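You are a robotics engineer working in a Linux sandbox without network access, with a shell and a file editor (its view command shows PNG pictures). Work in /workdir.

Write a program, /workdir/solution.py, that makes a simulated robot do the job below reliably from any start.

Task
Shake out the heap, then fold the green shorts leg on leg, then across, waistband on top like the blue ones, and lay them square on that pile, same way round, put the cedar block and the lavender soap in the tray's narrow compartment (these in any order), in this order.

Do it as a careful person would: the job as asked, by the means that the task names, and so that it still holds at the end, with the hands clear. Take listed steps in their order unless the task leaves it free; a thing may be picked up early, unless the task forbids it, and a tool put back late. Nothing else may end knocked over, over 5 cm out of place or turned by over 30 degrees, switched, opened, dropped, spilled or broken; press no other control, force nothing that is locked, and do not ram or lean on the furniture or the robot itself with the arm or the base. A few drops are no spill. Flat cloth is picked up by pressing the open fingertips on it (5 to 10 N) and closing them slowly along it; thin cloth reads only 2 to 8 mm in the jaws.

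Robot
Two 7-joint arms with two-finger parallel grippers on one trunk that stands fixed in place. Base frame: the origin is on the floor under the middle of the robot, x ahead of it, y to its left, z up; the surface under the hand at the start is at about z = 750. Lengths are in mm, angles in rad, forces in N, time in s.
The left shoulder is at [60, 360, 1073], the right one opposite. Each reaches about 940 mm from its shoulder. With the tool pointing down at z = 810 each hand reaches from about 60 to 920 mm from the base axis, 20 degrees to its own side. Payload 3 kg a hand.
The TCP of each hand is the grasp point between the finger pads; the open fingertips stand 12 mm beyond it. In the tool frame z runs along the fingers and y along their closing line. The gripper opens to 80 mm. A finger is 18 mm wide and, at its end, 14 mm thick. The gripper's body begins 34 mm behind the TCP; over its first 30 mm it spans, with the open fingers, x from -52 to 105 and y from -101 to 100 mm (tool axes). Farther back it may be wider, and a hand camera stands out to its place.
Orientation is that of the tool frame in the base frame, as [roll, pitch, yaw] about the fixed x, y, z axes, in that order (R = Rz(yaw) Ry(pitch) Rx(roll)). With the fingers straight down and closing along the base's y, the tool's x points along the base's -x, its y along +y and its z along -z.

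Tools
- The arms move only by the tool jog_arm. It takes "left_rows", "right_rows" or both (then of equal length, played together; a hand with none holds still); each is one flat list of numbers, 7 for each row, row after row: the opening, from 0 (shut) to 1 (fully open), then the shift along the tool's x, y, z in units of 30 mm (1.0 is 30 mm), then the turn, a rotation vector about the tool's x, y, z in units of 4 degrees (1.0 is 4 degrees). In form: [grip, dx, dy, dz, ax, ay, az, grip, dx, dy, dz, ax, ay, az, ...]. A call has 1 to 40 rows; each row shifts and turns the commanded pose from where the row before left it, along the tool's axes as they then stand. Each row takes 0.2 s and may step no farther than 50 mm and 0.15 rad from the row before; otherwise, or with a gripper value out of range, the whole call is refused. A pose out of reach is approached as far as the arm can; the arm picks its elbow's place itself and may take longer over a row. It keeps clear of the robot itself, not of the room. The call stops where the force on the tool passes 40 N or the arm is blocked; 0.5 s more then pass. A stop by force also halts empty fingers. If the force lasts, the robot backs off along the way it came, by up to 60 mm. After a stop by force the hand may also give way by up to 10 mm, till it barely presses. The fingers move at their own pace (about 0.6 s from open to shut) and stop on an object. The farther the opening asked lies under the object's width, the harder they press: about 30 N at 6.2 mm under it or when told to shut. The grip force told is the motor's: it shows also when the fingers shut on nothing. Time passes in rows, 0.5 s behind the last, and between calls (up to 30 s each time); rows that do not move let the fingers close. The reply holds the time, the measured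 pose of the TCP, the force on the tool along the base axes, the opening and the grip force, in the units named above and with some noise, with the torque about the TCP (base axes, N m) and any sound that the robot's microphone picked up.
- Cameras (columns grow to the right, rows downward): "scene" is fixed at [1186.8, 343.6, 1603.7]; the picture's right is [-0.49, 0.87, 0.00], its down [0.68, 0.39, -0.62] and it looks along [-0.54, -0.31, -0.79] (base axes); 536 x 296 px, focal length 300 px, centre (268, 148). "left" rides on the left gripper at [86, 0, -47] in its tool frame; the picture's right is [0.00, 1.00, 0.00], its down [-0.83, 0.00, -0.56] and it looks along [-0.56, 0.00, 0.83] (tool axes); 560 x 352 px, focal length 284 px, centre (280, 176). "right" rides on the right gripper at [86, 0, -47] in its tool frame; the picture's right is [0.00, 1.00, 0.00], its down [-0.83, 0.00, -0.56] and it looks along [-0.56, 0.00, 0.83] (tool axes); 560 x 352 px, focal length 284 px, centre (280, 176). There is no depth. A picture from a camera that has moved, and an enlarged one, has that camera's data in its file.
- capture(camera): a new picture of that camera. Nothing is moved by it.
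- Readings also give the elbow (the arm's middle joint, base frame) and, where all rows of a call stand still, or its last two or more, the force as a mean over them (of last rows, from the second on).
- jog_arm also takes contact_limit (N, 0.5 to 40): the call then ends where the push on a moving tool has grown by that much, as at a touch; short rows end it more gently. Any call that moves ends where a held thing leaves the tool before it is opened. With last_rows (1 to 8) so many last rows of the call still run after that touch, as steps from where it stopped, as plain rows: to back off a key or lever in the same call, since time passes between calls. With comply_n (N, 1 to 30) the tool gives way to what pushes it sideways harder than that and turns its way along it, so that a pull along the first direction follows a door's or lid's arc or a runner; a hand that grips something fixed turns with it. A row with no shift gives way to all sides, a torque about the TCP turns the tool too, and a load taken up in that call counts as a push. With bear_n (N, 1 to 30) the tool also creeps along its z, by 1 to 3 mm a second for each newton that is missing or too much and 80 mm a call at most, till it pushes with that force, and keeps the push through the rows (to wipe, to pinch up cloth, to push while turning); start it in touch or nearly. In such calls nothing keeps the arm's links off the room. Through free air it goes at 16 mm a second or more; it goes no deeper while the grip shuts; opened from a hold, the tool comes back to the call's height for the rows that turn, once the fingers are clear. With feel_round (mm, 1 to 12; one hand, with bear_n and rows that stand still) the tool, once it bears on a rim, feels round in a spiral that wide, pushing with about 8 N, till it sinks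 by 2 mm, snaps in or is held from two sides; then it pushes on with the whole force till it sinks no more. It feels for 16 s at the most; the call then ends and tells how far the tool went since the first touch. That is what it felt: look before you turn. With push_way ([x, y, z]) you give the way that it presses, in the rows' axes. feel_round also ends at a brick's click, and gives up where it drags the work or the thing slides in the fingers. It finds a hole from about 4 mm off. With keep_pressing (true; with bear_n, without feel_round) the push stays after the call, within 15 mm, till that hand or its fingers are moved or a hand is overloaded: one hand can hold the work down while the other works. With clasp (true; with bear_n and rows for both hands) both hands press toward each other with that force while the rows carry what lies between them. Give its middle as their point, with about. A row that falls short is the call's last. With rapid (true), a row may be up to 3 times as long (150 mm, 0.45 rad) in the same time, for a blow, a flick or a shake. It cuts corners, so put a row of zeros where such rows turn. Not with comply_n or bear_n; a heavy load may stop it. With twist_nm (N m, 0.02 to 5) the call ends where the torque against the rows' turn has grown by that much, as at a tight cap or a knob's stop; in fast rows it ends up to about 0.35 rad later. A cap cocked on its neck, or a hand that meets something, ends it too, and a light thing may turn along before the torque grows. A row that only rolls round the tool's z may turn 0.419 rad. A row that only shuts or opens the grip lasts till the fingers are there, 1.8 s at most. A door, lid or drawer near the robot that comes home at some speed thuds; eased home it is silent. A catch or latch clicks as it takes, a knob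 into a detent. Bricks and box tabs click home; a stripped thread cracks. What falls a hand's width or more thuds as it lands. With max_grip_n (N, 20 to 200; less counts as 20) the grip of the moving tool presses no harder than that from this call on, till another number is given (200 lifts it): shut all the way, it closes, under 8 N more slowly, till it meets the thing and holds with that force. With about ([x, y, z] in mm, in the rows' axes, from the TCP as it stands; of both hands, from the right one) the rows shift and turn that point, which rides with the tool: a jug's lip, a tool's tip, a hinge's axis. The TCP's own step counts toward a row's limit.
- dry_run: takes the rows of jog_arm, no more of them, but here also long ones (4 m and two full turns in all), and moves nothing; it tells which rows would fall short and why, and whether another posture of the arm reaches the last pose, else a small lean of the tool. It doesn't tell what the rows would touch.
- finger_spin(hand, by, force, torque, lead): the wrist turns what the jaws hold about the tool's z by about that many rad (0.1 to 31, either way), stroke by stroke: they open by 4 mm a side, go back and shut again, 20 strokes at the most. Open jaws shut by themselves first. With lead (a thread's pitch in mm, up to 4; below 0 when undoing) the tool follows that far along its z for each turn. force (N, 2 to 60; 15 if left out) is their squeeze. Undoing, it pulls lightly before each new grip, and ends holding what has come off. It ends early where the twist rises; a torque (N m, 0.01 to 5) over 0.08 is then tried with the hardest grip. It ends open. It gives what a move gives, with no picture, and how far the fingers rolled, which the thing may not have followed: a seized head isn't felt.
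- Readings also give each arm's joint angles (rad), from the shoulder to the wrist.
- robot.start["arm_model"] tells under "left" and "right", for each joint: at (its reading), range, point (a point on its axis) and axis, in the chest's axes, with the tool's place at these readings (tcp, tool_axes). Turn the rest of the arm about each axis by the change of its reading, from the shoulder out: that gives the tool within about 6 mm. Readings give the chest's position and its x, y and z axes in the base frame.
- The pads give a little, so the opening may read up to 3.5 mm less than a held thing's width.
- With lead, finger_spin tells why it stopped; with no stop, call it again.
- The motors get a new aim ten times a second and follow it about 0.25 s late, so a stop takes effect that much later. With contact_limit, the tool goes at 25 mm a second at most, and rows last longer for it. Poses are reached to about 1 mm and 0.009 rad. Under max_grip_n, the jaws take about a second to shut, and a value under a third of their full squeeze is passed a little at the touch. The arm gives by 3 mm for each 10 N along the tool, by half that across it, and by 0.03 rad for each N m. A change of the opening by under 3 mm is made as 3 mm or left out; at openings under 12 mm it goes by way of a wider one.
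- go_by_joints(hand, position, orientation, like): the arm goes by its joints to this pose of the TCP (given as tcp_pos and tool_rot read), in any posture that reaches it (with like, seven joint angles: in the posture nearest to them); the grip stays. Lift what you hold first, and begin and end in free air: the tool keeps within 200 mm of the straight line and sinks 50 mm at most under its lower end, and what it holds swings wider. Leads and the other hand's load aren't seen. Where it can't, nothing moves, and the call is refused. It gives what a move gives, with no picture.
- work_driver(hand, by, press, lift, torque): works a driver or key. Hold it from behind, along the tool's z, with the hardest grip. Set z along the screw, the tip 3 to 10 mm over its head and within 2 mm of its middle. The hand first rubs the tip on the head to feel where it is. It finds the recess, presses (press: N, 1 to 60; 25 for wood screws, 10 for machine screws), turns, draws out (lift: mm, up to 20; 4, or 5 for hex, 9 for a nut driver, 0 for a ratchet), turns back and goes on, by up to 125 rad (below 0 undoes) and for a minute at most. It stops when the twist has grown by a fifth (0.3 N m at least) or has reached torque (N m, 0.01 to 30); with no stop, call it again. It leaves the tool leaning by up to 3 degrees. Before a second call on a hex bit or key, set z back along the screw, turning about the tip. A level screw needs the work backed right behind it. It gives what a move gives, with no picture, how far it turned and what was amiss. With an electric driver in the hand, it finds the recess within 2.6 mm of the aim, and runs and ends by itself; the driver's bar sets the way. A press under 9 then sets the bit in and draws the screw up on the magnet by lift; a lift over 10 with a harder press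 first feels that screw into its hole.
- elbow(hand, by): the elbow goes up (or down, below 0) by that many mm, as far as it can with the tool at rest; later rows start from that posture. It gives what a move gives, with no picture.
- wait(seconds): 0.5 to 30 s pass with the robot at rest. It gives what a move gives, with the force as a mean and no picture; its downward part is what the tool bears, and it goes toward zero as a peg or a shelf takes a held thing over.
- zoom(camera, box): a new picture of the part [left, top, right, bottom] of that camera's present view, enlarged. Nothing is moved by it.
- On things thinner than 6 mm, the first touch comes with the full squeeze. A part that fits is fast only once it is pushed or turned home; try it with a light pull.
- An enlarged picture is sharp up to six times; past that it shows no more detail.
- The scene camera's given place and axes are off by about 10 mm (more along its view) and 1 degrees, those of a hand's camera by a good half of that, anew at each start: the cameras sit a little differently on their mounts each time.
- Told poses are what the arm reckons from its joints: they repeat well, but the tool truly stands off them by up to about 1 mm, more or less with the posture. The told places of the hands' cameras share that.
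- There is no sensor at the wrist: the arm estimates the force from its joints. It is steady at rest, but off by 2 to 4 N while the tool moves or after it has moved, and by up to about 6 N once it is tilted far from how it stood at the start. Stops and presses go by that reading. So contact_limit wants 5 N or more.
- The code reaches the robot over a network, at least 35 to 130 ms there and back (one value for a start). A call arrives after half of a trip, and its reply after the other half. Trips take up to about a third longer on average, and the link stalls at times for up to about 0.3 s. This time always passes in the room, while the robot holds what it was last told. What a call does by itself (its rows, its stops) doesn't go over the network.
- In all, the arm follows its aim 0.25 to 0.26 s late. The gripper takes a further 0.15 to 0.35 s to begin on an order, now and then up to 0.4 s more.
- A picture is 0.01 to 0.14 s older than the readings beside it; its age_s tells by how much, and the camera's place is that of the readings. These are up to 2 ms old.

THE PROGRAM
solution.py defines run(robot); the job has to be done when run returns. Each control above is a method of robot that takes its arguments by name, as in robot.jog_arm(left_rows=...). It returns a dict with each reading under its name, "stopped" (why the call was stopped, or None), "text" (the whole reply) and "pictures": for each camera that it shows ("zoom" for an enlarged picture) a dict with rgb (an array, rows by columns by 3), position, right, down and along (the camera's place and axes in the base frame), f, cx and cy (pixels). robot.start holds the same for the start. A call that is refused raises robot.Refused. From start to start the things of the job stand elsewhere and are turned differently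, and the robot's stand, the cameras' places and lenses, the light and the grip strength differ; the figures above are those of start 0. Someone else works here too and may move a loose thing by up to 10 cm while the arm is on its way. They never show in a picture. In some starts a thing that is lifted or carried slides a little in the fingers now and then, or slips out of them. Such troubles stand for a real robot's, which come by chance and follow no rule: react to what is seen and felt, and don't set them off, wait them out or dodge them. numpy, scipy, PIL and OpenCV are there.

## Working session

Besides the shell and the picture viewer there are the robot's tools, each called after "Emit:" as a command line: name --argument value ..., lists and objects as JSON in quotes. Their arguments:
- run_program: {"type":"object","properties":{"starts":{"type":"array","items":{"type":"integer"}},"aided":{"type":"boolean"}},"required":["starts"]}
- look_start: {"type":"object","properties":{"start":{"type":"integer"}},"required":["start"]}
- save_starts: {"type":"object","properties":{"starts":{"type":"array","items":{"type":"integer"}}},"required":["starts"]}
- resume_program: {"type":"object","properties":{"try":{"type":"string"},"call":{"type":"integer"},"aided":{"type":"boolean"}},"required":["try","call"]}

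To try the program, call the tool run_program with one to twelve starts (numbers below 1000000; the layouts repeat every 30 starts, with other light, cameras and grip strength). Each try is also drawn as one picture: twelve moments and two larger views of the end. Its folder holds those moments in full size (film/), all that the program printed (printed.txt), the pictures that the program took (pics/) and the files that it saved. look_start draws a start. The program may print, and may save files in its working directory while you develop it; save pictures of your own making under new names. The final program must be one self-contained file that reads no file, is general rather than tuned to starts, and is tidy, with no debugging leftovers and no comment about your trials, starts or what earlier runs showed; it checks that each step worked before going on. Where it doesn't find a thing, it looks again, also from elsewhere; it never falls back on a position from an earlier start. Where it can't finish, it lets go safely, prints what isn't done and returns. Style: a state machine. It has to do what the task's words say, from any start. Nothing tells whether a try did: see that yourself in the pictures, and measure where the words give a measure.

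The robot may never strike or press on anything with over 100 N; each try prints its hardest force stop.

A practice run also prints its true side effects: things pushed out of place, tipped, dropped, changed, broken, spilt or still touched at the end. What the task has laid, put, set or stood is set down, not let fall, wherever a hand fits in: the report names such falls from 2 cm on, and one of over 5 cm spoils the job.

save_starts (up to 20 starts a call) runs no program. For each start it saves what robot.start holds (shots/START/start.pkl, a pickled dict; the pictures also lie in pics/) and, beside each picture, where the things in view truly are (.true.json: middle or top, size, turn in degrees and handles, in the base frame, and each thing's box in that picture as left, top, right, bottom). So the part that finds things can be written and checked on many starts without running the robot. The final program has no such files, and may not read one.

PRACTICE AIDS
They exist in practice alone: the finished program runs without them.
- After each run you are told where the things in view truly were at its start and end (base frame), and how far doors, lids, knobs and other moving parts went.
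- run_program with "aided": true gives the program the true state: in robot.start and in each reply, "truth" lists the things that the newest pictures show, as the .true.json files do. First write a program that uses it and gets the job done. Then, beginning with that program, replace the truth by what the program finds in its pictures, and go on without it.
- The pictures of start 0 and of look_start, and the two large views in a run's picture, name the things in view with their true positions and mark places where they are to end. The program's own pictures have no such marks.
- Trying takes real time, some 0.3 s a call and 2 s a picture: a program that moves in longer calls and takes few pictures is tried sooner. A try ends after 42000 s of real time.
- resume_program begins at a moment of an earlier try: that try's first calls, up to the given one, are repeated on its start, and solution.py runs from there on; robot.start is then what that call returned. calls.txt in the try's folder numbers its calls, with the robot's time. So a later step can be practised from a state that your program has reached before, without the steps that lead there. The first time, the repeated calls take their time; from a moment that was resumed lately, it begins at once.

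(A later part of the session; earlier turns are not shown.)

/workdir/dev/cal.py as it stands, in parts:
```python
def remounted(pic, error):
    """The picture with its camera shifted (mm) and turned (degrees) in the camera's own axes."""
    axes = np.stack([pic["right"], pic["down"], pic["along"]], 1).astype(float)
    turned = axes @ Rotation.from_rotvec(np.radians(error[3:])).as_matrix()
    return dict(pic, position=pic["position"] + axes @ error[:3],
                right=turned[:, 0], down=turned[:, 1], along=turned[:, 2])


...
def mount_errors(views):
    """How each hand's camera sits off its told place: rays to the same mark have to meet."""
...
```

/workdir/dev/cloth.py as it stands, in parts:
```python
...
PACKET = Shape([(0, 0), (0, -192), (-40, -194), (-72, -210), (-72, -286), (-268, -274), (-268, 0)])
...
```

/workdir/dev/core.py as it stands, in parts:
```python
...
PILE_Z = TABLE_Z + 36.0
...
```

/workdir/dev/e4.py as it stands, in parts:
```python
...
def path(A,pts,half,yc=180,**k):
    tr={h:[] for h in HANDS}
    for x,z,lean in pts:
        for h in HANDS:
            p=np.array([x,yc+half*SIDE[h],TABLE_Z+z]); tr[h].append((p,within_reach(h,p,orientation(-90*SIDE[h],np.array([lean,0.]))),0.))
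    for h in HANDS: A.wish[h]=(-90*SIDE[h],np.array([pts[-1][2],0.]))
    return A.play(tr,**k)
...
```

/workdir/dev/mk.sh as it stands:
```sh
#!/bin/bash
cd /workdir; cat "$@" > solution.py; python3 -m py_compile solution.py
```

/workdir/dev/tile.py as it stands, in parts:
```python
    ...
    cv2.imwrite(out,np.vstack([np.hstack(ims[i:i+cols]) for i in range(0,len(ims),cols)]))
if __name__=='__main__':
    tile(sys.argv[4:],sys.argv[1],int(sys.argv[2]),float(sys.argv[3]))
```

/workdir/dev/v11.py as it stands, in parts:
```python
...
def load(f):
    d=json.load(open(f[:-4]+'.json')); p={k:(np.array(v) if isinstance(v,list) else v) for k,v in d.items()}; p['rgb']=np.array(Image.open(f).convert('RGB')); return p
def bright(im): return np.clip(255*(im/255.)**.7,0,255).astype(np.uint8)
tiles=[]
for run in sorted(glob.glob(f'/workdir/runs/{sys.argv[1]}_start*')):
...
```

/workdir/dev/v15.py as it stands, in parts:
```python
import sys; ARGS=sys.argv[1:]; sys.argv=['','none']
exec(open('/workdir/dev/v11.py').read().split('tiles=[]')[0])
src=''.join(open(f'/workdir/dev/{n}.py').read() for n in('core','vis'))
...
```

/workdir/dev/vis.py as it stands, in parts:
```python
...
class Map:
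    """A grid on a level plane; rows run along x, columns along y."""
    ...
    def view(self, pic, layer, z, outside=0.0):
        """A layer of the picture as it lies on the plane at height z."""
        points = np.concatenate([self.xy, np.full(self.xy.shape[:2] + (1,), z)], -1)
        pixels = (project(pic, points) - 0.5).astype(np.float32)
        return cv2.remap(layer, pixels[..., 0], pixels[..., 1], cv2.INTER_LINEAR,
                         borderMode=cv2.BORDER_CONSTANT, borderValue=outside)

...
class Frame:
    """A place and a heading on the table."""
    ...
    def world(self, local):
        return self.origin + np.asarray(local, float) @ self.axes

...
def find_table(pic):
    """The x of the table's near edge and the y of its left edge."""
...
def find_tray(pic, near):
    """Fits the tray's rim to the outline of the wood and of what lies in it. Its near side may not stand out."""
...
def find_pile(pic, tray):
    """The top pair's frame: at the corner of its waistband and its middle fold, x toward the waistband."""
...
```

```bash
cd /workdir && dev/b.sh dev/e12m.py && (NEAR=-40 timeout 500 python3 dev/mock.py 1 | grep -v WRIST | tail -15 | cut -c1-200); dev/mk.sh dev/core.py dev/vis.py dev/cal.py dev/cloth.py dev/job.py && cp solution.py dev/clean_C.py && diff dev/clean_B.py dev/clean_C.py | head -70; awk 'length>120' solution.py | wc -l; python3 -m pyflakes solution.py 2>&1 | head
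```

```text
The job is done.
clock 563.3999999999999 calls 341
423c423
<     """Fits the tray's rim to the outline of the wood and of what lies in it."""
---
>     """Fits the tray's rim to the outline of the wood and of what lies in it. Its near side may not stand out."""
437c437
<     pose = np.array([*guess.origin, guess.yaw, 0.0])
---
>     pose, most = np.array([*guess.origin, guess.yaw, 0.0]), np.array([np.inf, np.inf, np.inf, 3.0])
439c439
<         pose = optimize.least_squares(misfit, pose, loss="cauchy", f_scale=scale).x
---
>         pose = optimize.least_squares(misfit, pose, loss="cauchy", f_scale=scale, bounds=(-most, most)).x
442,443c442,443
<     sides = np.concatenate([(rim > 0.95).sum(0), (rim < -0.95).sum(0)]) * 2 * grid.cell
<     return tray if np.sort(sides)[1] > 150.0 and sides.sum() > 1.2 * TRAY[:2].sum() and abs(pose[3]) < 8.0 else None
---
>     sides = np.array([*(rim > 0.95).sum(0), (rim[:, 1] < -0.95).sum()]) * 2 * grid.cell
>     return tray if sides.min() > 150.0 and sides.sum() > TRAY[:2].sum() else None
453c453
<     return Frame(seen.world(seen.size[:2] / 2), seen.yaw)
---
>     return Frame(seen.world(seen.size[:2] / 2), seen.yaw) if abs(seen.size[0] - FOLDED[0]) < 16.0 else None
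565a566
>         self.hull = cv2.convexHull(self.corners.astype(np.float32))
572c573
< FOLD_AT = 260.0            # from the waist to the cross fold
---
> FOLD_AT = 264.0            # from the waist to the cross fold
669,672c670,673
<     def overhang(self, shape, frame):
<         """How far the cloth sticks out beyond the shape's hull at the most."""
<         hull = cv2.convexHull(shape.corners.astype(np.float32))
<         return -min(cv2.pointPolygonTest(hull, (float(x), float(y)), True) for x, y in frame.local(self.outline))
---
>     def overhang(self, corners, frame):
>         """How far the cloth sticks out beyond a polygon in that frame at the most."""
>         polygon = corners.astype(np.float32)
>         return -min(cv2.pointPolygonTest(polygon, (float(x), float(y)), True) for x, y in frame.local(self.outline))
822c823
< FOLD_REST = np.array([-239.0, -135.0])     # in the pile's frame, the point between the hands as they let go
---
> FOLD_REST = np.array([-242.0, -135.0])     # in the pile's frame, the point between the hands as they let go
824,825c825,827
< NEAT = [17.0, 18.0, 19.0, 21.0, 23.0, 25.0]    # how far edges and size may be off the pile's, folding after folding
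< PATIENCE = {"survey": 4, "look": 60, "seek_block": 14, "take_block": 20}
---
> # How far edges and size may be off the pile's, and how far anything may stand out over it, folding after folding.
> NEAT = [(17.0, 15.0), (18.0, 15.0), (19.0, 15.0), (20.0, 15.0), (21.0, 20.0), (23.0, 25.0), (25.0, 40.0), (25.0, 40.0)]
> PATIENCE = {"survey": 4, "look": 80, "seek_block": 14, "take_block": 20}
1397,1399c1399,1401
<         tolerance, *later = NEAT[min(self.visits["check_pile"], len(NEAT)) - 1:]
<         flat = gap < 8.5 and self.cloth.area > 0.92 * PACKET.area
<         self.neat = off < tolerance and flat and self.cloth.overhang(PACKET, frame) < 15.0
---
>         (tolerance, leeway), *later = NEAT[min(self.visits["check_pile"], len(NEAT)) - 1:]
>         shapely = gap < 8.5 and self.cloth.area > 0.92 * PACKET.area and self.cloth.overhang(PACKET.hull, frame) < 15.0
>         self.neat = shapely and off < tolerance and self.cloth.overhang(PACKET.corners, self.pile) < leeway
0
python3.13: No module named pyflakes
```

Emit:
run_program --starts '[211,213,214,215,216,217,218,220,221,226,231,236]'

```text
start 211: the program ran to its end; ended at 1565 s after 681 calls; force stops 1, the hardest at 40 N; side effects: none; picture: runs/038_start211/film.png
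truly, at the start (base frame, mm): green shorts middle [576.0, 117.0, 781.0], its own corners (two of the hem, then the upper outer ends) [[530.0, 158.0, 751.0], [550.0, 50.0, 751.0], [561.0, 39.0, 783.0], [470.0, 115.0, 752.0]], the middle of its top edge [610.0, 37.0, 807.0], 22% lying open; cedar block middle [778.0, -206.0, 761.0], turned -113.0 degrees; tray's narrow compartment top [556.0, -186.0, 756.0], turned -90.0 degrees; lavender soap middle [781.0, -307.0, 762.0], turned -97.0 degrees; folded blue shorts middle [555.0, -400.0, 780.0], turned -90.0 degrees; pine linen tray middle [555.0, -355.0, 762.0], turned -90.0 degrees; folded blue shorts middle [539.0, -412.0, 764.0], turned -91.0 degrees
truly, at the end (base frame, mm): green shorts middle [532.0, -378.0, 802.0], its own corners (two of the hem, then the upper outer ends) [[607.0, -522.0, 800.0], [555.0, -531.0, 789.0], [687.0, -419.0, 808.0], [668.0, -427.0, 796.0]], the middle of its top edge [684.0, -272.0, 796.0], 28% lying open; cedar block middle [510.0, -190.0, 767.0], turned -89.0 degrees; tray's narrow compartment top [556.0, -186.0, 756.0], turned -90.0 degrees; lavender soap middle [630.0, -183.0, 768.0], turned 180.0 degrees; folded blue shorts middle [555.0, -400.0, 780.0], turned -90.0 degrees; folded blue shorts middle [539.0, -412.0, 764.0], turned -91.0 degrees; pine linen tray middle [554.0, -355.0, 762.0], turned -90.0 degrees
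The job is done.

start 213: the program ran to its end; ended at 1025 s after 443 calls; force stops 1, the hardest at 40 N; side effects: none; picture: runs/038_start213/film.png
truly, at the start (base frame, mm): green shorts middle [584.0, 103.0, 781.0], its own corners (two of the hem, then the upper outer ends) [[630.0, 62.0, 751.0], [610.0, 169.0, 751.0], [600.0, 181.0, 783.0], [690.0, 105.0, 752.0]], the middle of its top edge [550.0, 183.0, 807.0], 22% lying open; cedar block middle [792.0, -179.0, 761.0], turned -70.0 degrees; tray's narrow compartment top [550.0, -181.0, 756.0], turned -90.0 degrees; lavender soap middle [797.0, -331.0, 762.0], turned -102.0 degrees; folded blue shorts middle [551.0, -395.0, 780.0], turned -89.0 degrees; pine linen tray middle [550.0, -350.0, 762.0], turned -90.0 degrees; folded blue shorts middle [535.0, -407.0, 764.0], turned -91.0 degrees
truly, at the end (base frame, mm): green shorts middle [530.0, -372.0, 799.0], its own corners (two of the hem, then the upper outer ends) [[613.0, -495.0, 793.0], [560.0, -533.0, 793.0], [686.0, -413.0, 810.0], [674.0, -427.0, 789.0]], the middle of its top edge [676.0, -262.0, 800.0], 29% lying open; cedar block middle [506.0, -179.0, 767.0], turned -90.0 degrees; tray's narrow compartment top [550.0, -181.0, 756.0], turned -90.0 degrees; lavender soap middle [625.0, -181.0, 768.0], turned -90.0 degrees; folded blue shorts middle [551.0, -395.0, 780.0], turned -89.0 degrees; folded blue shorts middle [535.0, -407.0, 764.0], turned -91.0 degrees; pine linen tray middle [550.0, -350.0, 762.0], turned -90.0 degrees
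The job is done.

start 214: the program ran to its end; ended at 2370 s after 1012 calls; force stops 1, the hardest at 45 N; side effects: none; picture: runs/038_start214/film.png
truly, at the start (base frame, mm): green shorts middle [576.0, 117.0, 781.0], its own corners (two of the hem, then the upper outer ends) [[530.0, 158.0, 751.0], [550.0, 50.0, 751.0], [561.0, 39.0, 783.0], [470.0, 115.0, 752.0]], the middle of its top edge [610.0, 37.0, 807.0], 22% lying open; cedar block middle [753.0, -202.0, 761.0], turned -86.0 degrees; tray's narrow compartment top [528.0, -178.0, 756.0], turned -88.0 degrees; lavender soap middle [777.0, -324.0, 762.0], turned -96.0 degrees; folded blue shorts middle [537.0, -391.0, 780.0], turned -87.0 degrees; pine linen tray middle [534.0, -347.0, 762.0], turned -88.0 degrees; folded blue shorts middle [522.0, -402.0, 764.0], turned -89.0 degrees
truly, at the end (base frame, mm): green shorts middle [519.0, -372.0, 800.0], its own corners (two of the hem, then the upper outer ends) [[614.0, -502.0, 801.0], [565.0, -503.0, 796.0], [662.0, -429.0, 803.0], [668.0, -421.0, 791.0]], the middle of its top edge [656.0, -273.0, 804.0], 28% lying open; cedar block middle [484.0, -170.0, 767.0], turned -178.0 degrees; tray's narrow compartment top [528.0, -178.0, 756.0], turned -88.0 degrees; lavender soap middle [604.0, -168.0, 768.0], turned 2.0 degrees; folded blue shorts middle [536.0, -392.0, 780.0], turned -87.0 degrees; folded blue shorts middle [521.0, -402.0, 764.0], turned -89.0 degrees; pine linen tray middle [534.0, -347.0, 762.0], turned -88.0 degrees
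The job is done.

start 215: the program ran to its end; ended at 612 s after 280 calls; force stops 0; side effects: none; picture: runs/038_start215/film.png
truly, at the start (base frame, mm): green shorts middle [576.0, 117.0, 781.0], its own corners (two of the hem, then the upper outer ends) [[530.0, 158.0, 751.0], [550.0, 50.0, 751.0], [561.0, 39.0, 783.0], [470.0, 115.0, 752.0]], the middle of its top edge [610.0, 37.0, 807.0], 22% lying open; cedar block middle [791.0, -153.0, 761.0], turned -86.0 degrees; tray's narrow compartment top [546.0, -189.0, 756.0], turned -89.0 degrees; lavender soap middle [770.0, -306.0, 762.0], turned -72.0 degrees; folded blue shorts middle [549.0, -402.0, 780.0], turned -89.0 degrees; pine linen tray middle [547.0, -358.0, 762.0], turned -89.0 degrees; folded blue shorts middle [533.0, -414.0, 764.0], turned -90.0 degrees
truly, at the end (base frame, mm): green shorts middle [534.0, -380.0, 799.0], its own corners (two of the hem, then the upper outer ends) [[569.0, -512.0, 789.0], [600.0, -525.0, 799.0], [670.0, -426.0, 789.0], [676.0, -449.0, 807.0]], the middle of its top edge [688.0, -276.0, 813.0], 29% lying open; cedar block middle [501.0, -188.0, 767.0], turned 91.0 degrees; tray's narrow compartment top [546.0, -189.0, 756.0], turned -89.0 degrees; lavender soap middle [621.0, -180.0, 768.0], turned 0.0 degrees; folded blue shorts middle [549.0, -402.0, 780.0], turned -89.0 degrees; folded blue shorts middle [533.0, -414.0, 764.0], turned -90.0 degrees; pine linen tray middle [547.0, -358.0, 762.0], turned -89.0 degrees
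The job is done.

start 216: the program ran to its end; ended at 649 s after 283 calls; force stops 1, the hardest at 40 N; side effects: none; picture: runs/038_start216/film.png
truly, at the start (base frame, mm): green shorts middle [586.0, 105.0, 781.0], its own corners (two of the hem, then the upper outer ends) [[633.0, 90.0, 751.0], [623.0, 212.0, 751.0], [514.0, 225.0, 755.0], [488.0, 66.0, 752.0]], the middle of its top edge [561.0, 175.0, 751.0], 19% lying open; cedar block middle [767.0, -153.0, 761.0], turned -82.0 degrees; tray's narrow compartment top [550.0, -181.0, 756.0], turned -90.0 degrees; lavender soap middle [800.0, -298.0, 762.0], turned -70.0 degrees; pine linen tray middle [550.0, -350.0, 762.0], turned -90.0 degrees; folded blue shorts middle [551.0, -395.0, 780.0], turned -89.0 degrees; folded blue shorts middle [535.0, -407.0, 764.0], turned -91.0 degrees
truly, at the end (base frame, mm): green shorts middle [529.0, -372.0, 799.0], its own corners (two of the hem, then the upper outer ends) [[593.0, -516.0, 793.0], [540.0, -515.0, 789.0], [683.0, -434.0, 802.0], [689.0, -410.0, 795.0]], the middle of its top edge [680.0, -267.0, 817.0], 29% lying open; cedar block middle [504.0, -171.0, 767.0], turned 180.0 degrees; tray's narrow compartment top [550.0, -181.0, 756.0], turned -90.0 degrees; lavender soap middle [625.0, -182.0, 768.0], turned 90.0 degrees; folded blue shorts middle [551.0, -395.0, 780.0], turned -89.0 degrees; folded blue shorts middle [535.0, -407.0, 764.0], turned -91.0 degrees; pine linen tray middle [550.0, -350.0, 762.0], turned -90.0 degrees
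The job is done.

start 217: the program ran to its end; ended at 1016 s after 449 calls; force stops 1, the hardest at 40 N; side effects: none; picture: runs/038_start217/film.png
truly, at the start (base frame, mm): green shorts middle [584.0, 103.0, 781.0], its own corners (two of the hem, then the upper outer ends) [[630.0, 62.0, 751.0], [610.0, 169.0, 751.0], [600.0, 181.0, 783.0], [690.0, 105.0, 752.0]], the middle of its top edge [550.0, 183.0, 807.0], 22% lying open; cedar block middle [783.0, -171.0, 761.0], turned -120.0 degrees; tray's narrow compartment top [550.0, -181.0, 756.0], turned -90.0 degrees; lavender soap middle [773.0, -325.0, 762.0], turned -90.0 degrees; folded blue shorts middle [551.0, -395.0, 780.0], turned -89.0 degrees; pine linen tray middle [550.0, -350.0, 762.0], turned -90.0 degrees; folded blue shorts middle [535.0, -407.0, 764.0], turned -91.0 degrees
truly, at the end (base frame, mm): green shorts middle [527.0, -363.0, 800.0], its own corners (two of the hem, then the upper outer ends) [[566.0, -513.0, 802.0], [599.0, -497.0, 799.0], [688.0, -396.0, 793.0], [679.0, -425.0, 806.0]], the middle of its top edge [670.0, -253.0, 827.0], 29% lying open; cedar block middle [508.0, -176.0, 767.0], turned -90.0 degrees; tray's narrow compartment top [550.0, -181.0, 756.0], turned -90.0 degrees; lavender soap middle [624.0, -173.0, 768.0], turned 0.0 degrees; folded blue shorts middle [551.0, -395.0, 780.0], turned -89.0 degrees; folded blue shorts middle [535.0, -407.0, 764.0], turned -91.0 degrees; pine linen tray middle [550.0, -350.0, 762.0], turned -90.0 degrees
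The job is done.

start 218: the program ran to its end; ended at 1773 s after 755 calls; force stops 1, the hardest at 40 N; side effects: none; picture: runs/038_start218/film.png
truly, at the start (base frame, mm): green shorts middle [584.0, 103.0, 781.0], its own corners (two of the hem, then the upper outer ends) [[630.0, 62.0, 751.0], [610.0, 169.0, 751.0], [600.0, 181.0, 783.0], [690.0, 105.0, 752.0]], the middle of its top edge [550.0, 183.0, 807.0], 22% lying open; cedar block middle [771.0, -129.0, 761.0], turned -80.0 degrees; tray's narrow compartment top [533.0, -198.0, 756.0], turned -88.0 degrees; lavender soap middle [764.0, -270.0, 762.0], turned -82.0 degrees; folded blue shorts middle [543.0, -411.0, 780.0], turned -87.0 degrees; pine linen tray middle [540.0, -367.0, 762.0], turned -88.0 degrees; folded blue shorts middle [527.0, -421.0, 764.0], turned -89.0 degrees
truly, at the end (base frame, mm): green shorts middle [507.0, -382.0, 804.0], its own corners (two of the hem, then the upper outer ends) [[544.0, -524.0, 802.0], [591.0, -502.0, 801.0], [673.0, -404.0, 791.0], [669.0, -432.0, 800.0]], the middle of its top edge [643.0, -282.0, 830.0], 28% lying open; cedar block middle [490.0, -198.0, 767.0], turned -87.0 degrees; tray's narrow compartment top [533.0, -198.0, 756.0], turned -88.0 degrees; lavender soap middle [610.0, -188.0, 768.0], turned 2.0 degrees; folded blue shorts middle [542.0, -411.0, 780.0], turned -87.0 degrees; folded blue shorts middle [527.0, -421.0, 764.0], turned -89.0 degrees; pine linen tray middle [539.0, -367.0, 762.0], turned -88.0 degrees
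The job is done.

start 220: the program ran to its end; ended at 1159 s after 490 calls; force stops 0; side effects: none; picture: runs/038_start220/film.png
truly, at the start (base frame, mm): green shorts middle [576.0, 117.0, 781.0], its own corners (two of the hem, then the upper outer ends) [[530.0, 158.0, 751.0], [550.0, 51.0, 751.0], [561.0, 39.0, 783.0], [470.0, 115.0, 752.0]], the middle of its top edge [610.0, 37.0, 807.0], 22% lying open; cedar block middle [790.0, -131.0, 761.0], turned -54.0 degrees; tray's narrow compartment top [534.0, -181.0, 756.0], turned -90.0 degrees; lavender soap middle [765.0, -266.0, 762.0], turned -127.0 degrees; pine linen tray middle [534.0, -350.0, 762.0], turned -90.0 degrees; folded blue shorts middle [535.0, -395.0, 780.0], turned -89.0 degrees; folded blue shorts middle [518.0, -407.0, 764.0], turned -91.0 degrees
truly, at the end (base frame, mm): green shorts middle [516.0, -373.0, 800.0], its own corners (two of the hem, then the upper outer ends) [[555.0, -512.0, 795.0], [581.0, -501.0, 801.0], [675.0, -420.0, 788.0], [663.0, -439.0, 810.0]], the middle of its top edge [663.0, -273.0, 825.0], 28% lying open; cedar block middle [487.0, -179.0, 767.0], turned -90.0 degrees; tray's narrow compartment top [534.0, -181.0, 756.0], turned -90.0 degrees; lavender soap middle [609.0, -178.0, 768.0], turned -85.0 degrees; folded blue shorts middle [534.0, -395.0, 780.0], turned -89.0 degrees; folded blue shorts middle [518.0, -407.0, 764.0], turned -91.0 degrees; pine linen tray middle [534.0, -350.0, 762.0], turned -90.0 degrees
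The job is done.

start 221: the program ran to its end; ended at 1575 s after 694 calls; force stops 0; side effects: none; picture: runs/038_start221/film.png
truly, at the start (base frame, mm): green shorts middle [574.0, 115.0, 781.0], its own corners (two of the hem, then the upper outer ends) [[527.0, 129.0, 751.0], [537.0, 7.0, 751.0], [646.0, -6.0, 755.0], [672.0, 154.0, 752.0]], the middle of its top edge [599.0, 44.0, 751.0], 19% lying open; cedar block middle [788.0, -157.0, 761.0], turned -112.0 degrees; tray's narrow compartment top [538.0, -193.0, 756.0], turned -89.0 degrees; lavender soap middle [795.0, -305.0, 762.0], turned -84.0 degrees; folded blue shorts middle [543.0, -406.0, 780.0], turned -88.0 degrees; pine linen tray middle [541.0, -362.0, 762.0], turned -89.0 degrees; folded blue shorts middle [527.0, -417.0, 764.0], turned -90.0 degrees
truly, at the end (base frame, mm): green shorts middle [516.0, -385.0, 800.0], its own corners (two of the hem, then the upper outer ends) [[618.0, -526.0, 797.0], [532.0, -525.0, 789.0], [668.0, -425.0, 803.0], [653.0, -431.0, 793.0]], the middle of its top edge [659.0, -275.0, 796.0], 29% lying open; cedar block middle [492.0, -185.0, 767.0], turned -179.0 degrees; tray's narrow compartment top [537.0, -193.0, 756.0], turned -89.0 degrees; lavender soap middle [613.0, -190.0, 768.0], turned -89.0 degrees; folded blue shorts middle [542.0, -406.0, 780.0], turned -88.0 degrees; folded blue shorts middle [526.0, -417.0, 764.0], turned -90.0 degrees; pine linen tray middle [540.0, -362.0, 762.0], turned -89.0 degrees
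The job is done.

start 226: the program ran to its end; ended at 464 s after 206 calls; force stops 0; side effects: none; picture: runs/038_start226/film.png
truly, at the start (base frame, mm): green shorts middle [574.0, 115.0, 781.0], its own corners (two of the hem, then the upper outer ends) [[527.0, 130.0, 751.0], [537.0, 7.0, 751.0], [646.0, -6.0, 755.0], [672.0, 154.0, 752.0]], the middle of its top edge [599.0, 45.0, 751.0], 19% lying open; cedar block middle [772.0, -137.0, 761.0], turned -71.0 degrees; tray's narrow compartment top [550.0, -196.0, 756.0], turned -90.0 degrees; lavender soap middle [788.0, -279.0, 762.0], turned -76.0 degrees; folded blue shorts middle [552.0, -410.0, 780.0], turned -89.0 degrees; pine linen tray middle [551.0, -365.0, 762.0], turned -90.0 degrees; folded blue shorts middle [536.0, -421.0, 764.0], turned -90.0 degrees
truly, at the end (base frame, mm): green shorts middle [529.0, -387.0, 802.0], its own corners (two of the hem, then the upper outer ends) [[583.0, -512.0, 790.0], [550.0, -544.0, 798.0], [679.0, -463.0, 797.0], [668.0, -418.0, 789.0]], the middle of its top edge [686.0, -296.0, 800.0], 28% lying open; cedar block middle [507.0, -192.0, 767.0], turned 90.0 degrees; tray's narrow compartment top [550.0, -196.0, 756.0], turned -90.0 degrees; lavender soap middle [627.0, -189.0, 768.0], turned -180.0 degrees; folded blue shorts middle [552.0, -410.0, 780.0], turned -89.0 degrees; folded blue shorts middle [536.0, -421.0, 764.0], turned -90.0 degrees; pine linen tray middle [551.0, -365.0, 762.0], turned -90.0 degrees
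The job is done.

start 231: the program ran to its end; ended at 1915 s after 822 calls; force stops 0; side effects: none; picture: runs/038_start231/film.png
truly, at the start (base frame, mm): green shorts middle [586.0, 105.0, 781.0], its own corners (two of the hem, then the upper outer ends) [[633.0, 90.0, 751.0], [623.0, 213.0, 751.0], [514.0, 226.0, 755.0], [488.0, 66.0, 752.0]], the middle of its top edge [561.0, 175.0, 751.0], 19% lying open; cedar block middle [784.0, -185.0, 761.0], turned -66.0 degrees; tray's narrow compartment top [534.0, -202.0, 756.0], turned -89.0 degrees; lavender soap middle [778.0, -294.0, 762.0], turned -91.0 degrees; folded blue shorts middle [538.0, -416.0, 780.0], turned -89.0 degrees; pine linen tray middle [537.0, -371.0, 762.0], turned -89.0 degrees; folded blue shorts middle [522.0, -427.0, 764.0], turned -90.0 degrees
truly, at the end (base frame, mm): green shorts middle [515.0, -393.0, 799.0], its own corners (two of the hem, then the upper outer ends) [[595.0, -511.0, 789.0], [562.0, -547.0, 790.0], [674.0, -435.0, 797.0], [658.0, -453.0, 797.0]], the middle of its top edge [662.0, -291.0, 793.0], 29% lying open; cedar block middle [489.0, -202.0, 767.0], turned -89.0 degrees; tray's narrow compartment top [534.0, -202.0, 756.0], turned -89.0 degrees; lavender soap middle [609.0, -193.0, 768.0], turned 1.0 degrees; folded blue shorts middle [538.0, -416.0, 780.0], turned -88.0 degrees; folded blue shorts middle [522.0, -427.0, 764.0], turned -90.0 degrees; pine linen tray middle [536.0, -371.0, 762.0], turned -89.0 degrees
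The job is done.

start 236: the program ran to its end; ended at 301 s after 152 calls; force stops 0; side effects: none; picture: runs/038_start236/film.png
truly, at the start (base frame, mm): green shorts middle [586.0, 105.0, 781.0], its own corners (two of the hem, then the upper outer ends) [[633.0, 90.0, 751.0], [623.0, 212.0, 751.0], [514.0, 225.0, 755.0], [488.0, 66.0, 752.0]], the middle of its top edge [561.0, 175.0, 751.0], 19% lying open; cedar block middle [788.0, -191.0, 761.0], turned -90.0 degrees; tray's narrow compartment top [554.0, -197.0, 756.0], turned -90.0 degrees; lavender soap middle [782.0, -293.0, 762.0], turned -101.0 degrees; folded blue shorts middle [555.0, -411.0, 780.0], turned -89.0 degrees; pine linen tray middle [554.0, -366.0, 762.0], turned -90.0 degrees; folded blue shorts middle [539.0, -422.0, 764.0], turned -91.0 degrees
truly, at the end (base frame, mm): green shorts middle [526.0, -385.0, 803.0], its own corners (two of the hem, then the upper outer ends) [[614.0, -522.0, 802.0], [570.0, -517.0, 789.0], [665.0, -457.0, 809.0], [633.0, -456.0, 790.0]], the middle of its top edge [683.0, -286.0, 795.0], 27% lying open; cedar block middle [511.0, -195.0, 767.0], turned -90.0 degrees; tray's narrow compartment top [554.0, -197.0, 756.0], turned -90.0 degrees; lavender soap middle [630.0, -191.0, 768.0], turned 0.0 degrees; folded blue shorts middle [555.0, -411.0, 780.0], turned -89.0 degrees; folded blue shorts middle [539.0, -422.0, 764.0], turned -91.0 degrees; pine linen tray middle [554.0, -366.0, 762.0], turned -90.0 degrees
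The job is done.
```

```bash
cd /workdir && cmp solution.py dev/clean_C.py && ls runs | tail -13 && ls runs/038_start211/pics | wc -l && timeout 560 python3 dev/v11.py 038 | cut -c1-170
```

```text
037_start203
038_start211
038_start213
038_start214
038_start215
038_start216
038_start217
038_start218
038_start220
038_start221
038_start226
038_start231
038_start236
222
beyond 15 at [-283. -155.] hem -3 | start211 150 lo[-15.  -4.] hi[-4. -4.] size[11. -1.] gap 3.1 yaw -0.9 over 5 area 0.999 blue 1.024
beyond 19 at [-287.  -75.] hem -8 | start211 299 lo[-19.  -3.] hi[-15.  -5.] size[ 5. -2.] gap 4.4 yaw 0.6 over 5 area 0.965 blue 1.024
beyond 21 at [-289.  -36.] hem -14 | start211 392 lo[-21.  -5.] hi[-16.  -4.] size[5. 0.] gap 4.7 yaw 2.4 over 4 area 0.951 blue 1.024
beyond 30 at [-298.  -78.] hem -9 | start211 484 lo[-30. -10.] hi[-10.  -3.] size[20.  6.] gap 4.8 yaw 3.3 over 8 area 0.977 blue 1.024
beyond 11 at [-279.  -21.] hem -3 | start211 714 lo[-11.  -2.] hi[ 0. -2.] size[11.  0.] gap 4.0 yaw 3.2 over 10 area 0.969 blue 1.024
beyond 36 at [ -36. -259.] hem 36 | start213 121 lo[-3.  4.] hi[2. 0.] size[ 5. -4.] gap 6.0 yaw 0.9 over 11 area 0.982 blue 0.993
beyond 22 at [ -50. -242.] hem 13 | start213 251 lo[-4.  8.] hi[ 2. -7.] size[  6. -15.] gap 6.9 yaw -0.4 over 5 area 0.941 blue 0.993
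beyond 8 at [ -64. -241.] hem 6 | start213 360 lo[-2. 14.] hi[-1. -4.] size[  0. -18.] gap 7.0 yaw 1.3 over 3 area 0.915 blue 0.993
beyond 10 at [ -62. -258.] hem 8 | start213 469 lo[-3. -4.] hi[ 2. -1.] size[5. 3.] gap 4.5 yaw 0.6 over 5 area 0.959 blue 0.993
beyond 21 at [ -51. -258.] hem 18 | start214 053 lo[-0.  1.] hi[-0. -8.] size[ 0. -9.] gap 6.4 yaw 1.5 over 5 area 0.939 blue 1.009
beyond 29 at [-146. -311.] hem 25 | start214 380 lo[  4. -26.] hi[17. -8.] size[13. 18.] gap 4.9 yaw -1.7 over 13 area 1.005 blue 1.009
beyond 18 at [  18. -172.] hem 2 | start214 477 lo[  4. -12.] hi[18. -9.] size[14.  3.] gap 3.2 yaw -1.9 over 12 area 0.981 blue 1.009
beyond 26 at [  -0. -218.] hem 0 | start214 592 lo[-1. -1.] hi[ 14. -15.] size[ 15. -14.] gap 5.6 yaw -3.1 over 9 area 0.956 blue 1.009
beyond 25 at [ 25. -64.] hem -4 | start214 763 lo[1. 2.] hi[ 25. -16.] size[ 24. -18.] gap 7.3 yaw -3.3 over 15 area 0.949 blue 1.009
beyond 23 at [ -35. -217.] hem -4 | start214 948 lo[-1.  7.] hi[ 13. -11.] size[ 14. -17.] gap 5.5 yaw -2.8 over 10 area 0.956 blue 1.009
beyond 12 at [  -0. -204.] hem 7 | start215 293 lo[0. 2.] hi[12. -3.] size[11. -6.] gap 4.5 yaw -1.5 over 6 area 0.964 blue 0.992
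beyond 19 at [ -52. -221.] hem -34 | start216 199 lo[-2.  5.] hi[12.  2.] size[14. -3.] gap 7.2 yaw -1.8 over 11 area 0.955 blue 1.003
beyond 6 at [ -66. -214.] hem -6 | start216 298 lo[-5.  4.] hi[ 4. -4.] size[10. -7.] gap 4.1 yaw -0.2 over 7 area 0.965 blue 1.003
beyond 24 at [ -48. -244.] hem 21 | start217 137 lo[-3.  6.] hi[ 2. -2.] size[ 5. -9.] gap 4.9 yaw 0.5 over 4 area 0.973 blue 1.000
beyond 18 at [ -54. -235.] hem 1 | start217 365 lo[-10.  11.] hi[-7.  2.] size[ 3. -9.] gap 7.6 yaw 0.5 over 4 area 0.936 blue 1.000
beyond 12 at [-280.  -30.] hem -4 | start217 474 lo[-12.   0.] hi[-1.  1.] size[11.  1.] gap 3.3 yaw 1.2 over 8 area 0.972 blue 1.000
beyond 27 at [ 27. -29.] hem -13 | start218 118 lo[ 2. -5.] hi[27. -2.] size[25.  3.] gap 4.9 yaw -3.6 over 20 area 1.023 blue 0.991
beyond 31 at [ 31. -52.] hem 16 | start218 218 lo[3. 9.] hi[31.  2.] size[28. -7.] gap 6.2 yaw -4.1 over 16 area 0.968 blue 0.991
beyond 23 at [ -49. -245.] hem 20 | start218 351 lo[-1. -2.] hi[ 7. -3.] size[ 8. -2.] gap 4.6 yaw -1.7 over 5 area 0.982 blue 0.991
beyond 17 at [ -55. -236.] hem -4 | start218 460 lo[-8.  2.] hi[5. 1.] size[13. -0.] gap 4.4 yaw 0.9 over 7 area 0.976 blue 0.991
beyond 23 at [ 23. -27.] hem -3 | start218 565 lo[ 0. 12.] hi[23.  2.] size[ 22. -10.] gap 5.3 yaw -2.1 over 14 area 0.967 blue 0.991
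beyond 19 at [-287.  -40.] hem -18 | start218 789 lo[-19.   8.] hi[-9. -6.] size[ 10. -14.] gap 5.8 yaw 0.6 over 5 area 0.936 blue 0.991
beyond 26 at [ -46. -245.] hem 4 | start220 131 lo[2. 4.] hi[12. -8.] size[ 11. -12.] gap 6.5 yaw -0.9 over 9 area 0.960 blue 1.002
beyond 12 at [ 12. -34.] hem -4 | start220 269 lo[-6.  4.] hi[12. -7.] size[ 18. -10.] gap 5.4 yaw -1.4 over 10 area 0.964 blue 1.002
beyond 18 at [ -54. -234.] hem 9 | start220 368 lo[-6. -4.] hi[11. -5.] size[17. -1.] gap 5.6 yaw -0.1 over 10 area 0.965 blue 1.002
beyond 11 at [ -61. -216.] hem -6 | start220 517 lo[-10.   6.] hi[ 6. -8.] size[ 17. -15.] gap 6.0 yaw -1.9 over 9 area 0.953 blue 1.002
beyond 19 at [ -48. -220.] hem 1 | start221 117 lo[ -8. -12.] hi[16. -5.] size[24.  7.] gap 3.1 yaw -3.8 over 9 area 0.987 blue 1.001
beyond 17 at [ -55. -260.] hem 14 | start221 221 lo[-2.  4.] hi[13. -2.] size[16. -5.] gap 5.3 yaw 0.9 over 13 area 0.970 blue 1.001
beyond 31 at [ -41. -230.] hem -5 | start221 387 lo[-1. -5.] hi[10. -2.] size[12.  3.] gap 5.3 yaw -2.7 over 6 area 0.976 blue 1.001
beyond 35 at [ -37. -248.] hem 32 | start221 528 lo[-11.  11.] hi[ 4. -9.] size[ 16. -20.] gap 8.2 yaw 1.0 over 9 area 0.948 blue 1.001
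beyond 17 at [ -55. -257.] hem 14 | start221 727 lo[-10. -10.] hi[-8. -5.] size[2. 6.] gap 5.0 yaw 2.2 over 8 area 0.979 blue 1.001
beyond 17 at [-285. -199.] hem -14 | start226 113 lo[-17. -10.] hi[-2. -1.] size[15.  8.] gap 2.5 yaw -2.1 over 10 area 1.017 blue 1.013
beyond 14 at [ -12. -207.] hem -5 | start226 215 lo[ 1. -1.] hi[7. 0.] size[6. 1.] gap 4.4 yaw -1.9 over 5 area 0.958 blue 1.013
beyond 18 at [ -54. -255.] hem 13 | start231 495 lo[-8.  8.] hi[ 1. -2.] size[  9. -10.] gap 4.5 yaw 2.7 over 5 area 0.963 blue 1.001
beyond 21 at [ -51. -240.] hem 19 | start231 611 lo[-10.  -9.] hi[ 2. -8.] size[12.  1.] gap 4.7 yaw 1.3 over 7 area 0.989 blue 1.001
beyond 22 at [-161. -302.] hem -1 | start231 747 lo[ -1. -16.] hi[ 8. -6.] size[ 9. 10.] gap 3.8 yaw -0.6 over 11 area 0.990 blue 1.001
beyond 15 at [ -57. -243.] hem 12 | start231 848 lo[-5. -3.] hi[ 0. -5.] size[ 6. -2.] gap 4.0 yaw 1.8 over 5 area 0.965 blue 1.001
beyond 10 at [-278. -115.] hem 7 | start236 128 lo[-10.   7.] hi[-7.  2.] size[ 3. -5.] gap 7.3 yaw -1.5 over 4 area 0.933 blue 1.005
```

```bash
cd /workdir && for r in runs/038_start*; do echo "$r $(stat -c %y $r/calls.txt | cut -c12-19) $(ls -tr $r/pics | head -1 | xargs -I{} stat -c %y $r/pics/{} | cut -c12-19) $(tail -n1 $r/calls.txt)"; done; ls runs/038_start211; df -h /workdir | tail -1
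```

```text
runs/038_start211 00:00:00 00:00:00 681 1564.7 s jog_arm
runs/038_start213 00:00:00 00:00:00 443 1025.4 s jog_arm
runs/038_start214 00:00:00 00:00:00 1012 2370.4 s go_by_joints
runs/038_start215 00:00:00 00:00:00 280 612.0 s jog_arm
runs/038_start216 00:00:00 00:00:00 283 649.3 s jog_arm
runs/038_start217 00:00:00 00:00:00 449 1015.8 s jog_arm
runs/038_start218 00:00:00 00:00:00 755 1772.7 s go_by_joints
runs/038_start220 00:00:00 00:00:00 490 1158.8 s jog_arm
runs/038_start221 00:00:00 00:00:00 694 1574.6 s jog_arm
runs/038_start226 00:00:00 00:00:00 206 464.0 s jog_arm
runs/038_start231 00:00:00 00:00:00 822 1914.9 s jog_arm
runs/038_start236 00:00:00 00:00:00 152 301.0 s jog_arm
calls.txt
film
film.png
pics
printed.txt
solution.py
/dev/vda        252G  4.5G   77G   6% /
```

View /workdir/dev/v.png

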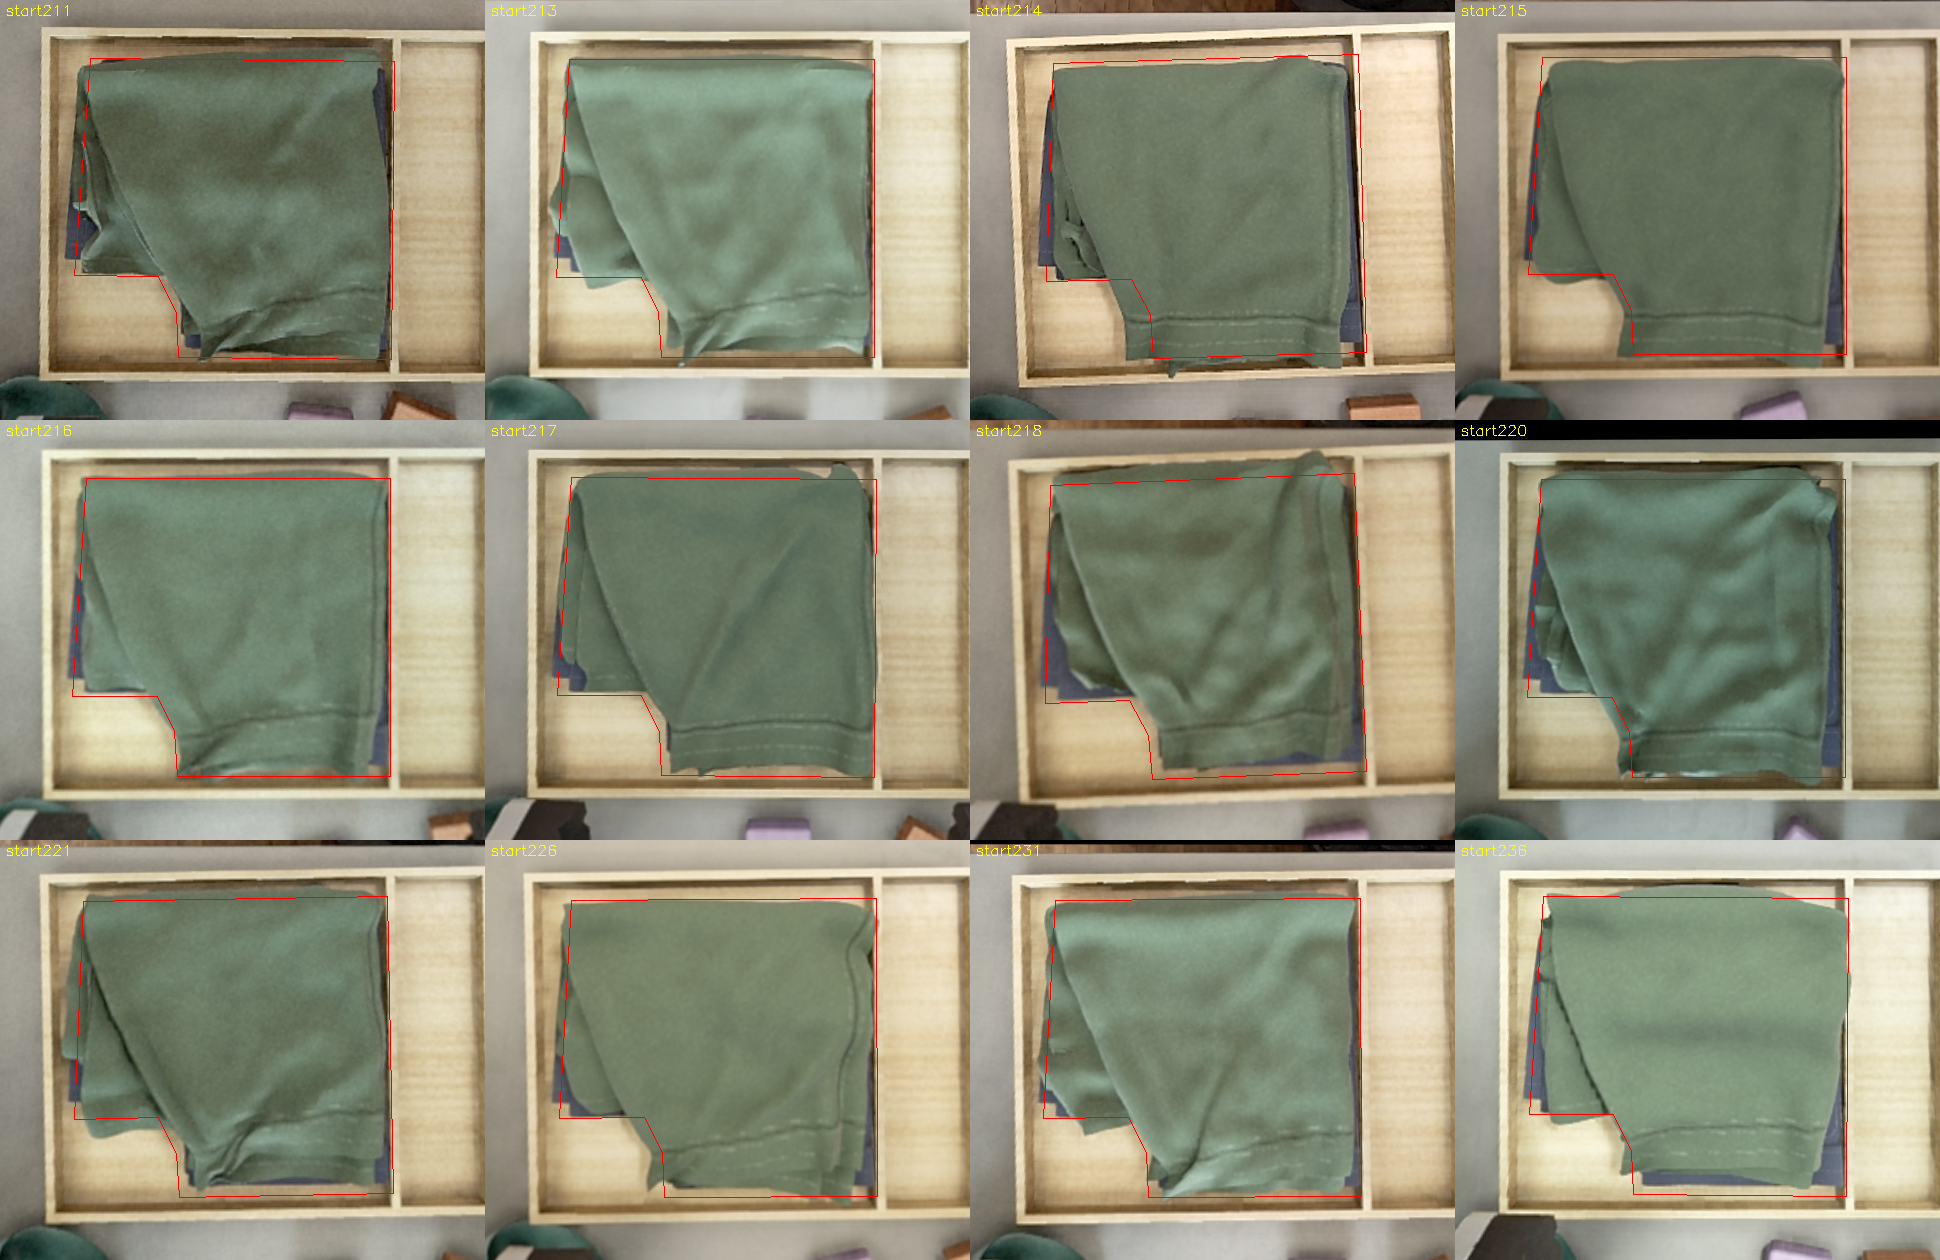

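```bash
cd /workdir && cat > dev/v16.py <<'EOF'
# all packets of the given batches, rectified into the pile's frame; cached in dev/packets.pkl
import sys,pickle; ARGS=sys.argv[1:]; sys.argv=['','none']
exec(open('/workdir/dev/v11.py').read().split('tiles=[]')[0])
exec(open('/workdir/dev/clean_C.py').read())
try: ALL=pickle.load(open('/workdir/dev/packets.pkl','rb'))
except Exception: ALL={}
for run in sorted(sum([glob.glob(f'/workdir/runs/{t}_start*') for t in ARGS],[])):
    cache=f'/tmp/mount_{os.path.basename(run)}.npy'
    first=[f for f in sorted(glob.glob(run+'/pics/*.png'),key=lambda f:int(os.path.basename(f).split('_')[0])) if 'scene' not in f][:8]; first.sort()
    if not os.path.exists(cache):
        m=mount_errors([(f.split('_')[-1][:-4],load(f)) for f in first]); np.save(cache,np.array([m['left'],m['right']]))
    M=np.load(cache); near,left=find_table(remounted(load(first[6]),M[0]))
    fs=[f for f in sorted(glob.glob(run+'/pics/*_right.png'),key=lambda f:int(os.path.basename(f).split('_')[0])) if np.linalg.norm(np.array(json.load(open(f[:-4]+'.json'))['position'])-[470,-340,1200])<25]
    pile=None
    for f in fs:
        p=remounted(load(f),M[1]); tray=find_tray(p,near); pl=tray and find_pile(p,tray)
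        if pl: pile,T,bp=pl,tray,p
        elif pile is not None:
            ALL[os.path.basename(run)+'_'+os.path.basename(f).split('_')[0]]=dict(pic=p,blue=bp,pile=(pile.origin,pile.yaw),tray=(T.origin,T.yaw),near=near,left=left,M=M,f=f)
pickle.dump(ALL,open('/workdir/dev/packets.pkl','wb')); print(len(ALL))
EOF
python3 dev/v16.py 037 038
cat > dev/v17.py <<'EOF'
import sys,pickle; ARGS=sys.argv[1:]; sys.argv=['','none']
exec(open('/workdir/dev/v11.py').read().split('tiles=[]')[0])
exec(open('/workdir/dev/clean_C.py').read())
ALL=pickle.load(open('/workdir/dev/packets.pkl','rb'))
def tile(k,text='',cell=1.15):
    d=ALL[k]; pile=Frame(*d['pile']); G=Map(-305,40,-320,25,cell); o=G.origin.copy(); G.xy=pile.world(G.xy)
    im=G.view(d['pic'],d['pic']['rgb'],PILE_Z+22).astype(float); m=np.median(im[80:200,100:250,1]); im=np.clip(im*140/m,0,255).astype(np.uint8)[...,::-1].copy()
    cv2.polylines(im,[((PACKET.corners-o)/cell)[:,::-1].round().astype(np.int32)],True,(0,0,255),1)
    cv2.putText(im,k[9:]+' '+text,(3,12),0,.45,(0,0,0),3); cv2.putText(im,k[9:]+' '+text,(3,12),0,.45,(0,255,255),1); return im
def mosaic(tiles,n=6):
    while len(tiles)%n: tiles.append(tiles[0]*0)
    cv2.imwrite('/workdir/dev/v.png',np.vstack([np.hstack(tiles[i:i+n]) for i in range(0,len(tiles),n)]))
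if __name__=='__main__' and ARGS:
    ks=list(ALL)[int(ARGS[0]):int(ARGS[1])]; mosaic([tile(k) for k in ks])
EOF
python3 dev/v17.py 15 39
```

```text
58
```

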